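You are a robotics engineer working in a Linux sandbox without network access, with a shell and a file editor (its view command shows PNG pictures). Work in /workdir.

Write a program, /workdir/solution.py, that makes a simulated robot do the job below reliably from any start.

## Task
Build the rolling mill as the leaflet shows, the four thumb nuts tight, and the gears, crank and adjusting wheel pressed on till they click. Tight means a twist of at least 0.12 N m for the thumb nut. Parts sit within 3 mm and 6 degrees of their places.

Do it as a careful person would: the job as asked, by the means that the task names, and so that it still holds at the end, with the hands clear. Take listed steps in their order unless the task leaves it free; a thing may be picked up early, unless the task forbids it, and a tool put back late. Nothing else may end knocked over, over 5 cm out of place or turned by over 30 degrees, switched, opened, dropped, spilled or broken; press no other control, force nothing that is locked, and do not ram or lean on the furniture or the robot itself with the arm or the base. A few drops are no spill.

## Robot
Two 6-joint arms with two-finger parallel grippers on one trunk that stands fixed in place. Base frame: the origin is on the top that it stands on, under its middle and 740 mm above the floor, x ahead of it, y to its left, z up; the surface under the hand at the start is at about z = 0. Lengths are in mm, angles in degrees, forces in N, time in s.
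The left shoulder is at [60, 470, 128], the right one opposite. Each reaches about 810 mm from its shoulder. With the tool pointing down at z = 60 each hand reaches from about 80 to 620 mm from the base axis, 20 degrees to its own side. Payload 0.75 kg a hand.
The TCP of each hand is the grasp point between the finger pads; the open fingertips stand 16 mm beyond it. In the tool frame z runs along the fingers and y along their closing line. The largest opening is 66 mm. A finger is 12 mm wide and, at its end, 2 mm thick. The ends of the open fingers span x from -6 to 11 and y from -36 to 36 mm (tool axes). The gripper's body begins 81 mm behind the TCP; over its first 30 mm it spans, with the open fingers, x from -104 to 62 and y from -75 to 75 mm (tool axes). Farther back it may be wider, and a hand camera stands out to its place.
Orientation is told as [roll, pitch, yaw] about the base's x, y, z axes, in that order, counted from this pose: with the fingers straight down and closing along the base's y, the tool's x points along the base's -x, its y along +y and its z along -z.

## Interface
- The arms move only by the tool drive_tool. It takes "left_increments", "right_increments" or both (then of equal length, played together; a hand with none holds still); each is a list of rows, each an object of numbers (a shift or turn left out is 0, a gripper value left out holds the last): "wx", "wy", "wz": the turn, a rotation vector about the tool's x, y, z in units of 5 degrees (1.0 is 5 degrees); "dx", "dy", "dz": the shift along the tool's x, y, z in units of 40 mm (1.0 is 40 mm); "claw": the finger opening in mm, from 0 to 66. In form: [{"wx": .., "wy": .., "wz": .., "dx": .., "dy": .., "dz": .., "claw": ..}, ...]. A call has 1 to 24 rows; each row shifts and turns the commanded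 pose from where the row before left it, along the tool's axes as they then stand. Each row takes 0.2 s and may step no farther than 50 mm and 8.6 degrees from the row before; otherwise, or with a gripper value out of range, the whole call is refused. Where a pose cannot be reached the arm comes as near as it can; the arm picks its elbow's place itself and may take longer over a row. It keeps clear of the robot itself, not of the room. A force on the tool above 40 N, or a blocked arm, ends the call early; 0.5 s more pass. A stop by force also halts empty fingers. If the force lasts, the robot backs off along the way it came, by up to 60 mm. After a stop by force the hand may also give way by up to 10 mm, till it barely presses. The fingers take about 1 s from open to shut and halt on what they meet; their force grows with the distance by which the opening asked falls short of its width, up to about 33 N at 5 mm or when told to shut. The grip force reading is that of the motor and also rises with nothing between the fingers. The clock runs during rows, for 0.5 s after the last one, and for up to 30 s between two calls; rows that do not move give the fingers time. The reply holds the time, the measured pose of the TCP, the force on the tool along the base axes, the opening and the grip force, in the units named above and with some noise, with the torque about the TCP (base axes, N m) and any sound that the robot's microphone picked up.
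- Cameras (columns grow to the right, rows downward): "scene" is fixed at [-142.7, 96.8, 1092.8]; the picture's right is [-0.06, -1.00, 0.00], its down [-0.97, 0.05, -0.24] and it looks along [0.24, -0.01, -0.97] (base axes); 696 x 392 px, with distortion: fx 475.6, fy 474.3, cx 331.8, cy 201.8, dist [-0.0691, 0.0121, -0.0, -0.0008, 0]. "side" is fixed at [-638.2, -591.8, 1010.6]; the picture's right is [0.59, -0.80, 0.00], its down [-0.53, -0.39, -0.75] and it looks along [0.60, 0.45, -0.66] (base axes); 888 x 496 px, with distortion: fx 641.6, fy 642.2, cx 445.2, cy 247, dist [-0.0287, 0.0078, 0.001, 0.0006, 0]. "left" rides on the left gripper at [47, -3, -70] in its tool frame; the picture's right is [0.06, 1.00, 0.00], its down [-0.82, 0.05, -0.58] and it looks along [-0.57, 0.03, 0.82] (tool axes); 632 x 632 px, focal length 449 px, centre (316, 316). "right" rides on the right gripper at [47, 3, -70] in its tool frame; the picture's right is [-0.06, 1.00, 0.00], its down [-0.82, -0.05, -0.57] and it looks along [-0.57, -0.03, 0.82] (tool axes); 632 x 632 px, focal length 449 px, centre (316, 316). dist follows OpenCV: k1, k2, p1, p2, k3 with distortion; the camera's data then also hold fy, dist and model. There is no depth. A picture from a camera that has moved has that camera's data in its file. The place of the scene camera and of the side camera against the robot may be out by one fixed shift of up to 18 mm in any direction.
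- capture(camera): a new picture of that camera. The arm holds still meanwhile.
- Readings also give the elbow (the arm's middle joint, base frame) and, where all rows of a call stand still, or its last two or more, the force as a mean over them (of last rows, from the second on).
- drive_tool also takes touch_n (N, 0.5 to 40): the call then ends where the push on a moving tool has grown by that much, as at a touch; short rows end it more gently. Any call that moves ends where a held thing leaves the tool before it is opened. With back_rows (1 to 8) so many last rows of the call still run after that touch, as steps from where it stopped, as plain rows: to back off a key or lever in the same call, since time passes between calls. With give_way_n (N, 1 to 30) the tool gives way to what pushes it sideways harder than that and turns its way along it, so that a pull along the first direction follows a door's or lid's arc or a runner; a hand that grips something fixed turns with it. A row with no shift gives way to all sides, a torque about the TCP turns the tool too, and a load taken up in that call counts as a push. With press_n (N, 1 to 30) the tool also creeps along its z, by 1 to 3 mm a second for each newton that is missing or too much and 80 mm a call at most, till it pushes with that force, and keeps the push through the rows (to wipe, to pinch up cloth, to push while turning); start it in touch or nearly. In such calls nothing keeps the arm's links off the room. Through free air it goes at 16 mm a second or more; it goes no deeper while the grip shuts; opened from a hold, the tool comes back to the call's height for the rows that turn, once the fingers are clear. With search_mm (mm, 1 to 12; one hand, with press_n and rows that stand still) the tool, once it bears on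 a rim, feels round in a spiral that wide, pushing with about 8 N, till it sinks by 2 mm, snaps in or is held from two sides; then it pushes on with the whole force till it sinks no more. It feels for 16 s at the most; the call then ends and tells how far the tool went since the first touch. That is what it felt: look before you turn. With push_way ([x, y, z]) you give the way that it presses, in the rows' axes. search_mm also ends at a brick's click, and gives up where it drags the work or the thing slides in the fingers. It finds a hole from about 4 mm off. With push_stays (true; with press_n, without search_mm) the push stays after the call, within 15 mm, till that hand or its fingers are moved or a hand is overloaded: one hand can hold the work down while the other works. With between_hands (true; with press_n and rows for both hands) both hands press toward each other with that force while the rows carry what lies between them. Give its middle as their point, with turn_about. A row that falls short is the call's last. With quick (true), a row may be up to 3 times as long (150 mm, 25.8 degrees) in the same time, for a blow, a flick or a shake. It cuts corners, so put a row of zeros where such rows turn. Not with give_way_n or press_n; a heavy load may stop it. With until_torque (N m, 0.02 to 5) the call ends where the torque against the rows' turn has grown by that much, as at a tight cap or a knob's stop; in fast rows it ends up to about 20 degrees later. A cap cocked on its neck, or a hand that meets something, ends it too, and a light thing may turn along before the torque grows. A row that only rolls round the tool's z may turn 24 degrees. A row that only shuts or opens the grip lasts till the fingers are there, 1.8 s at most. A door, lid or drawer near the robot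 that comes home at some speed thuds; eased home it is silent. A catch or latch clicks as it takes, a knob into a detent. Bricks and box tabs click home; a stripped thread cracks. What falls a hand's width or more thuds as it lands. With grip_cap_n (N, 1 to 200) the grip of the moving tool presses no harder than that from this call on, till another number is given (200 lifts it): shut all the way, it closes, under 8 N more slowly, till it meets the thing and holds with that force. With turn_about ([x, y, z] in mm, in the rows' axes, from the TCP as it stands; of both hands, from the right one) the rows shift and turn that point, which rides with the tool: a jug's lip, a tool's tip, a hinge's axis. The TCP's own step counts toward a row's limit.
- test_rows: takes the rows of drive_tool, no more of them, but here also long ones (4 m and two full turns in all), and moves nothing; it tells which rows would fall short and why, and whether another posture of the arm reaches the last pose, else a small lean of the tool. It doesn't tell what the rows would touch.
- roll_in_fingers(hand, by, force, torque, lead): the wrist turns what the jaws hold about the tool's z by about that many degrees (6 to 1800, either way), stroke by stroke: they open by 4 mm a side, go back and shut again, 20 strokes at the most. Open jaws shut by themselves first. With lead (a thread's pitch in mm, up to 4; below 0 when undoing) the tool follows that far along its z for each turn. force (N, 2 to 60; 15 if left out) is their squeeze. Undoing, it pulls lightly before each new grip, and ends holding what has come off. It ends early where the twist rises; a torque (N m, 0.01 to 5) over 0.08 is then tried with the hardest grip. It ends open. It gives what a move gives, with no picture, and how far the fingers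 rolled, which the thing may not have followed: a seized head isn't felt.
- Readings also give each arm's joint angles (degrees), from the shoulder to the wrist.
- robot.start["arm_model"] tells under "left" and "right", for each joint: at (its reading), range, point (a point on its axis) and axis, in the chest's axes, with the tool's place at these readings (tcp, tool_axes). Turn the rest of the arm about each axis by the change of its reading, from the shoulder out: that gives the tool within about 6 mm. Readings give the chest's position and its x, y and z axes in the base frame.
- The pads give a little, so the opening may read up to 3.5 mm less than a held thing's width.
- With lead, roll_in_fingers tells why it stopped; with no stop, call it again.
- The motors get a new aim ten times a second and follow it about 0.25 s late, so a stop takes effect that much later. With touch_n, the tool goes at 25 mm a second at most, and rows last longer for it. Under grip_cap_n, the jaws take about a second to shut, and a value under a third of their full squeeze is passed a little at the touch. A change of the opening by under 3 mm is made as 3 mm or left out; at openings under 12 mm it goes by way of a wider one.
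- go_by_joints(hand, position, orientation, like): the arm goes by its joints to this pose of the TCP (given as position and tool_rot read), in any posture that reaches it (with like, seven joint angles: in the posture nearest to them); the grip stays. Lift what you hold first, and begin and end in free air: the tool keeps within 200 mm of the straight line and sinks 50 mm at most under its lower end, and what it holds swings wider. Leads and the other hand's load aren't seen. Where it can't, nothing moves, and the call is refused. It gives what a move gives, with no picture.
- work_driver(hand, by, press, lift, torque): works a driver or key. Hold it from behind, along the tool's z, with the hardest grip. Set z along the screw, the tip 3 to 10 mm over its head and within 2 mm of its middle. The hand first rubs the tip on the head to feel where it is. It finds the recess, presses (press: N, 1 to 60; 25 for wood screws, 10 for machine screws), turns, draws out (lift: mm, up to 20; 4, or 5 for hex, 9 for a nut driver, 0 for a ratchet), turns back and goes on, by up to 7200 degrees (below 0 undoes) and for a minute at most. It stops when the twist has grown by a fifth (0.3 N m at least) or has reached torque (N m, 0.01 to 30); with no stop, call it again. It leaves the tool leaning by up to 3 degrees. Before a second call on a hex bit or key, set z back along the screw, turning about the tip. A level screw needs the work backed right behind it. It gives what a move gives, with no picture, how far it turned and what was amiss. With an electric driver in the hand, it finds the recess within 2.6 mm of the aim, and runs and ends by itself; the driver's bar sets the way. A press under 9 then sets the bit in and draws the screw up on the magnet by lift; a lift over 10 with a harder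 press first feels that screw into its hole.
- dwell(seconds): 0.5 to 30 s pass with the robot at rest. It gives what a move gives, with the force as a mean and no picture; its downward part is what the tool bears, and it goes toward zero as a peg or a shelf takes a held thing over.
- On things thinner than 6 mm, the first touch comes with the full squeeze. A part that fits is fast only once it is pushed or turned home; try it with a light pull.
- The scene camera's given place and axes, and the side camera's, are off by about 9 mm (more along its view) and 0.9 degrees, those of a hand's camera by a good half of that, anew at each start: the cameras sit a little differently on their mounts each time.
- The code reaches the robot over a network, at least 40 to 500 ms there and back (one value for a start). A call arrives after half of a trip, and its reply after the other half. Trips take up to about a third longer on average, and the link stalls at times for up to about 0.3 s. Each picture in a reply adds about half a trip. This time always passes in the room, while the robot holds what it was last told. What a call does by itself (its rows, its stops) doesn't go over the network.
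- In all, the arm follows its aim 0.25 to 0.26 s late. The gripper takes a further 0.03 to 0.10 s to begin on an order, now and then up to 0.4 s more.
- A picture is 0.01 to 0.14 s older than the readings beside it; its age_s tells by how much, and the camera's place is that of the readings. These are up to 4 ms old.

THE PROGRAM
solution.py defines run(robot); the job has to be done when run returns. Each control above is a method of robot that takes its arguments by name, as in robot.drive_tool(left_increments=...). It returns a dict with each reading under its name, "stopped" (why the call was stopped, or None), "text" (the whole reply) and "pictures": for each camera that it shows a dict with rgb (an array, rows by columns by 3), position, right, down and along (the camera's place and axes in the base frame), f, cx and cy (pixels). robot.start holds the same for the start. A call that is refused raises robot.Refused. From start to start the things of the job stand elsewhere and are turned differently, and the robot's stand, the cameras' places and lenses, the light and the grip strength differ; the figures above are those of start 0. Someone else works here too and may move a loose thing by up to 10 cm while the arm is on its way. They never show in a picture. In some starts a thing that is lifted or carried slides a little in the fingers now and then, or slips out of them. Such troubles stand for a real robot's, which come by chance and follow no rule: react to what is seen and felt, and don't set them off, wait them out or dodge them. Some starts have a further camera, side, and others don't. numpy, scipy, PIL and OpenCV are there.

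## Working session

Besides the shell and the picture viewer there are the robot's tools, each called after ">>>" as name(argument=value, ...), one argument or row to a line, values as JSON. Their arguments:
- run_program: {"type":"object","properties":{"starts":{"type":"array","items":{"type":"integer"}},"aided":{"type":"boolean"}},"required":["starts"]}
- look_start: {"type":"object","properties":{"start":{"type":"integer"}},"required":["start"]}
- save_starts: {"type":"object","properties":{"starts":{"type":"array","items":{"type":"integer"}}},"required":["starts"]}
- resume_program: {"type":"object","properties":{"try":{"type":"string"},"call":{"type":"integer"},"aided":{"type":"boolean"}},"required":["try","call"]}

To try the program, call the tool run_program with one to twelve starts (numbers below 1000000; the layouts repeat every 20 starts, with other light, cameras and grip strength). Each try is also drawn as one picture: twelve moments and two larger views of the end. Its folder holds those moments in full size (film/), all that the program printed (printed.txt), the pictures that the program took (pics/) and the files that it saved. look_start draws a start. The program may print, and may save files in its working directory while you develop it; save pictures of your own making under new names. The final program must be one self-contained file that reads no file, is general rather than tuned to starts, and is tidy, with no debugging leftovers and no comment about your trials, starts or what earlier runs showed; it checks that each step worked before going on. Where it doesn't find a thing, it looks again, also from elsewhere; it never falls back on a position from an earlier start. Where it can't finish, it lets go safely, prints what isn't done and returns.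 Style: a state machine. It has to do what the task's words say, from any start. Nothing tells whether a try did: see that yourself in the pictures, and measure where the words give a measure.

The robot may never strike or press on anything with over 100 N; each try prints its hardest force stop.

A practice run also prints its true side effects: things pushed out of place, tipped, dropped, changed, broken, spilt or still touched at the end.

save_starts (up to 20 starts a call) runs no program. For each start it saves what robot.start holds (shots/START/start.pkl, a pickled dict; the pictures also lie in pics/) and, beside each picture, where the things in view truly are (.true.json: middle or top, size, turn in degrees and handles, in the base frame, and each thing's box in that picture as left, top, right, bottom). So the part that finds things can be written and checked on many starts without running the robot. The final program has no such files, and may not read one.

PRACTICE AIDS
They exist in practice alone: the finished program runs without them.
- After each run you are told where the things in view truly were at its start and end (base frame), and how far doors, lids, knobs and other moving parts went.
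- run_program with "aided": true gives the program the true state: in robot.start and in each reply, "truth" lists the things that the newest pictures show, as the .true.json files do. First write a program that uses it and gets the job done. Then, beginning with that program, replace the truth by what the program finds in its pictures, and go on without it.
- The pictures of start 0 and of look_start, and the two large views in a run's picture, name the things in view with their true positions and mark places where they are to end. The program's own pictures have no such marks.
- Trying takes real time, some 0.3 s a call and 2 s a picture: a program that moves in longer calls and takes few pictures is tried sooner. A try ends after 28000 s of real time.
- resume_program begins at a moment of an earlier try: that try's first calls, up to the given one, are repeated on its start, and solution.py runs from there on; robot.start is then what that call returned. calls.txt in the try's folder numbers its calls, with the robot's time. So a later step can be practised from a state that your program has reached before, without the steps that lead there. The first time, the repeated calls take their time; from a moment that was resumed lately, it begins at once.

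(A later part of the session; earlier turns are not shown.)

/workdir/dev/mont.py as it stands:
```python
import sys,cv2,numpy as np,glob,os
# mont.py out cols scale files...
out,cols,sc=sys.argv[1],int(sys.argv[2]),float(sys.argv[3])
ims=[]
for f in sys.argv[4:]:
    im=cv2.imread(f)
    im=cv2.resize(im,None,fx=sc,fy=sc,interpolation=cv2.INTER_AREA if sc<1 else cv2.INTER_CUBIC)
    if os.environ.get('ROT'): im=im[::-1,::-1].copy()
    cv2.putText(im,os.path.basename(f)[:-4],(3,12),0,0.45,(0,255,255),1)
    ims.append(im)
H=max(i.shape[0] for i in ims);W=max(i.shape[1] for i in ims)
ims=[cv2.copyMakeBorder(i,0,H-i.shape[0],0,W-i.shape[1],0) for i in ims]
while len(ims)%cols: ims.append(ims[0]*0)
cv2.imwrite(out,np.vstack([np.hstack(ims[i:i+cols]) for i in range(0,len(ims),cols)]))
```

```bash
cd /workdir; cat runs/023_start28/log.txt | grep -v "sight.*True" | grep -v "== regrip\|== stroke" | cut -c1-220
```

```text
[ 494    1] == screw thumb nut inhand [-0.64 -0.15  0.36 -0.44 -2.01 -0.  ] off seat [ 0.44 -0.29  7.45  0.26 -1.17  0.15]
[ 496   31]    stroke 158.11520296083253 None 0.1020052159107841 18.3 [  3.4 -13.9   4.2] [-4.38  0.78  3.68] 719.0
[ 498   46]    nut [ 0.06  0.07  6.78  0.25  0.78 -0.  ] [ 1.75 -4.32 -5.38]
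[ 499   48]    nudge [ 3.02 -3.58 -5.64]
[ 500   49]    nudge [ 2.06 -1.03 -2.91]
[ 501   50]    nudge [ 0.18  0.2  -0.22]
[ 502   78]    stroke 159.499740037875 None 0.11672777853317293 18.6 [-0.1  0.3  3.4] [-0.22  0.63 -0.92] 729.7
[ 504   86]    nut [-0.04  0.07  5.79  0.64  1.   -0.  ] [-2.26  2.26 -3.06]
[ 505   88]    nudge [-0.29  2.46 -1.04]
[ 506  110]    stroke 159.09664694562903 None 0.11798059825262645 18.6 [ 1.6 -6.7  0.3] [-0.82  0.69 -1.36] 739.0
[ 508  124]    nut [-0.12  0.22  5.11  0.71  1.07 -0.  ] [-0.52  1.17 -0.61]
[ 509  149]    stroke 158.6000854466977 None 0.06818590525709176 18.6 [ 1.2 -7.   0.7] [-0.25  0.66 -1.09] 748.0
[ 511  161]    nut [-0.11  0.23  4.35  0.69  1.11 -0.  ] [-0.42  1.43  0.87]
[ 512  187]    stroke 158.8432953327956 None 0.058497756251105246 18.6 [ 0.6 -4.3  1.2] [0.05 0.99 0.23] 756.5
[ 514  205]    nut [-0.11  0.24  3.04  0.73  1.14 -0.  ] [-1.15  0.97  1.08]
[ 515  233]    stroke 158.589551624208 None 0.036407083010813406 18.6 [ 0.5 -4.4 -0.2] [0.08 0.78 0.35] 765.3
[ 517  246]    nut [-0.13  0.2   2.12  0.77  1.16 -0.  ] [-1.24  0.52  1.1 ]
[ 518  276]    stroke 158.40393860766318 None 0.08902225544282885 18.6 [ 0.4 -5.5 -0.1] [-0.81  0.65  0.34] 774.2
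[ 520  291]    nut [-0.16  0.26  1.14  0.78  1.13 -0.  ] [-0.9   1.68  1.21]
[ 521  333]   <drive_tool> stopped in row 18 (left hand): the torque grew by the amount asked; the commanded pose is now the measured one
[ 521  333]    stroke -30.0818850385831 stopped in row 18 (left hand): the torque grew by the amount asked; the commanded pose is now the measured one -0.27668450632344954 18.6 [ 0.1  2.1 -0.5] [ 0.2  -0.52  0.88] 784.8
[ 523  344]    nut [-0.13  0.28  0.86  0.76  1.09 -0.  ] [-1.24  0.03 -1.5 ]
[ 523  344] == tighten thumb nut 
[ 526  372]    tighten [np.float64(0.337445722215631), np.float64(0.43264346730285536), np.float64(0.3930055913282112)] 19.4 [ 0.02  0.85 -1.92]
[ 527  380]    grip 31 -> 31.3 0.0
[ 527  380] == withdraw thumb nut 
[ 529  382] == check thumb nut 
[ 530  383]    grip 66 -> 66.1 0.1
[ 531  385] == choose gear  off seat [-0.06  0.24  0.91  0.77  1.02 -0.  ]
[ 532  392]    travel l [310. 400. 230.] off [ 0.67  1.26 -0.98 -0.32  0.07 -0.32] q [ 14. -19. 109.   1.  91.  15.]
[ 532  392] == reach gear 
[ 533  396]    travel r [ 141.28 -215.81   93.9 ] off [-1.94 -1.58  0.02  0.48  0.35 -0.06] q [ 75.  -0. 119.  -5.  73.  -1.]
[ 536  400]    creep r 1 off [-0.1 -0.5 -0.3 -0.3 -0.1  0.4]
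[ 541  405]    creep r 4 off [-0.4  0.4 -0.2  0.  -0.2 -0.2]
[ 541  405] == grasp gear 
[ 542  408]    grip 0 -> 30.7 33.1
[ 544  412] == carry gear inhand [-0.59  0.12 -0.61  0.31 -2.91  0.22]
[ 545  422]    travel r [ 159.97 -118.49   75.99] off [-4.94 -0.98  3.34  0.26 -1.06  0.39] q [ 64.   7. 156. -31. -61.   9.]
[ 545  422] == align gear inhand [-0.59  0.12 -0.61  0.31 -2.91  0.22]
[ 549  431]    creep r 3 off [-0.2 -1.3  0.6 -0.4  0.2 -0.1]
[ 554  440]    creep r 4 off [-0.8 -1.4  0.5 -0.5  0.2  0.1]
[ 558  449]    creep r 2 off [ 2.9 -5.2  1.9 -1.1 -0.5  0.2]
[ 563  459]    creep r 4 off [-0.1 -0.1 -0.1  0.2 -0.   0.2]
[ 563  459] == insert gear inhand [-1.16  0.24 -0.78  1.19  0.92  0.6 ] off seat [-0.08 -0.11 31.6   0.16 -0.01  0.2 ]
[ 564  463]      feed lag [ 0.4 -0.4 -1.1 -0.1 -0.1  0.2] dq [-0.2 -0.1  0.2 -0.4 -0.1  0.3] F [-0.2, -2.7, 1.5]
[ 565  470]      feed lag [ 1.2 -0.6 -0.3 -0.1 -0.1  0.2] dq [ 0.1 -0.1  0.1 -0.1 -0.   0.3] F [-0.4, -3.3, 1.3]
[ 566  476]      feed lag [ 0.5 -0.4 -0.5  0.   0.   0.2] dq [ 0.1 -0.1  0.1  0.1 -0.   0.1] F [-0.9, -3.6, 1.2]
[ 567  486]      feed lag [ 0.9 -0.4 -0.7 -0.   0.2  0.1] dq [ 0.3 -0.1  0.2  0.5 -0.2 -0.1] F [-1.5, -3.3, 0.8]
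[ 568  497]      feed lag [ 1.  -0.2  1.3 -0.1  0.1  0.1] dq [ 0.4  0.2 -0.1  0.5 -0.2 -0.1] F [-1.0, -8.1, 3.5]
[ 569  505]      feed lag [ 1.1 -0.9  2.8 -0.2  0.1 -0. ] dq [ 0.5  0.3 -0.4  0.7 -0.1 -0.2] F [-2.2, -16.5, 5.7]
[ 570  508] == press gear inhand [-1.25  0.22 -1.25  0.86  1.15  0.51] off seat [-0.32 -1.36  2.54  0.05  0.37 -0.05]
[ 571  530]    press 4 [ 0.49 -1.08  1.54 -0.09  0.38 -0.09] [ -2.4 -14.4   3.8]
[ 572  540]    press 8 [ 0.44 -1.38  0.76 -0.2   0.39 -0.22] [ -3.8 -18.5   1. ]
[ 573  549]   <drive_tool> heard: snap
[ 573  549]    press 12 [ 0.78 -0.99 -1.12 -0.41  0.04 -0.35] [ -4.5 -20.   -1.2]
[ 574  561]    press 16 [ 0.97 -1.08 -2.21 -0.52 -0.58 -0.71] [ -5.  -33.2   1.5]
[ 575  564] == release gear inhand [-1.5   0.04 -2.02  0.45  2.53  0.38] off seat [-0.04 -1.31 -0.61 -1.55  0.07 -0.7 ]
[ 577  585]    grip 42 -> 41.2 0.0
[ 578  589] == check gear 
[ 579  589]    grip 66 -> 65.5 0.1
[ 580  591] SETBACK the gear is not on its seat
```

```bash
cd /workdir; tail -32 runs/023_start28/log.txt | cut -c1-200; python3 dev/mont.py /tmp/a.png 2 0.7 runs/023_start28/v0559.jpg runs/023_start28/v0570.jpg runs/023_start28/v0575.jpg runs/023_start28/v0580.jpg
```

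```text
[ 569  505]      feed lag [ 1.1 -0.9  2.8 -0.2  0.1 -0. ] dq [ 0.5  0.3 -0.4  0.7 -0.1 -0.2] F [-2.2, -16.5, 5.7]
[ 570  507]    sight r gear True 0.52 1067 [-0.03  0.17  0.5  -0.14  0.41  0.01]
[ 570  507]    sight r frame True 0.62  285 [ 0.06  0.65  0.91  0.08 -0.46  0.02]
[ 570  507]    sight r grooved roller True 0.50  409 [-0.56  0.01 -0.66  0.    0.13  0.06]
[ 570  507]    sight r plain roller True 0.65  192 [-0.24  0.07 -0.11  0.    0.07  0.04]
[ 570  507]    sight r yoke True 0.82  271 [-0.25 -0.2  -0.25  0.05 -0.01 -0.04]
[ 570  507]    sight r spacer bearing True 0.74  275 [ 0.2   0.09  0.2  -0.03  0.03  0.  ]
[ 570  508]    sight r pressure block True 0.73  397 [-0.06  0.24  0.16  0.1   0.08 -0.07]
[ 570  508]    sight r bottom bearing True 0.77  360 [ 0.68 -0.14 -0.33  0.07  0.03  0.01]
[ 570  508]    sight r bottom bearing True 0.80  207 [-0.11  0.04 -0.76  0.05  0.15  0.01]
[ 570  508] == press gear inhand [-1.25  0.22 -1.25  0.86  1.15  0.51] off seat [-0.32 -1.36  2.54  0.05  0.37 -0.05]
[ 571  530]    press 4 [ 0.49 -1.08  1.54 -0.09  0.38 -0.09] [ -2.4 -14.4   3.8]
[ 572  540]    press 8 [ 0.44 -1.38  0.76 -0.2   0.39 -0.22] [ -3.8 -18.5   1. ]
[ 573  549]   <drive_tool> heard: snap
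[ 573  549]    press 12 [ 0.78 -0.99 -1.12 -0.41  0.04 -0.35] [ -4.5 -20.   -1.2]
[ 574  561]    press 16 [ 0.97 -1.08 -2.21 -0.52 -0.58 -0.71] [ -5.  -33.2   1.5]
[ 575  563]    sight r gear True 0.46  947 [ 0.14  0.03  1.05 -1.22  0.8   0.02]
[ 575  563]    sight r frame True 0.63  265 [ 0.01  0.33  0.94  0.02 -0.3   0.05]
[ 575  563]    sight r grooved roller True 0.57  416 [-0.46  0.07 -0.34 -0.    0.1   0.09]
[ 575  563]    sight r plain roller True 0.66  207 [-0.39  0.27  0.06 -0.    0.06  0.01]
[ 575  563]    sight r yoke True 0.82  285 [-0.23 -0.23 -0.07  0.02 -0.03 -0.01]
[ 575  563]    sight r spacer bearing True 0.73  279 [ 0.11  0.11  0.03  0.04  0.03 -0.06]
[ 575  563]    sight r pressure block True 0.77  391 [-0.23  0.22  0.1   0.07 -0.01 -0.02]
[ 575  564]    sight r bottom bearing True 0.77  363 [ 0.32 -0.13 -0.3   0.11 -0.03  0.01]
[ 575  564]    sight r bottom bearing True 0.78  212 [-0.11  0.04 -0.84  0.02  0.14  0.01]
[ 575  564] == release gear inhand [-1.5   0.04 -2.02  0.45  2.53  0.38] off seat [-0.04 -1.31 -0.61 -1.55  0.07 -0.7 ]
[ 577  585]    grip 42 -> 41.2 0.0
[ 578  589] == check gear 
[ 579  589]    grip 66 -> 65.5 0.1
[ 580  591]    sight r frame True 0.69  316 [-0.98 -0.26 -0.2  -0.01 -0.42  0.07]
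[ 580  591]    sight r gear True 0.53 1091 [-0.25 -0.52  3.53  0.64 -0.48 -0.  ]
[ 580  591] SETBACK the gear is not on its seat
```

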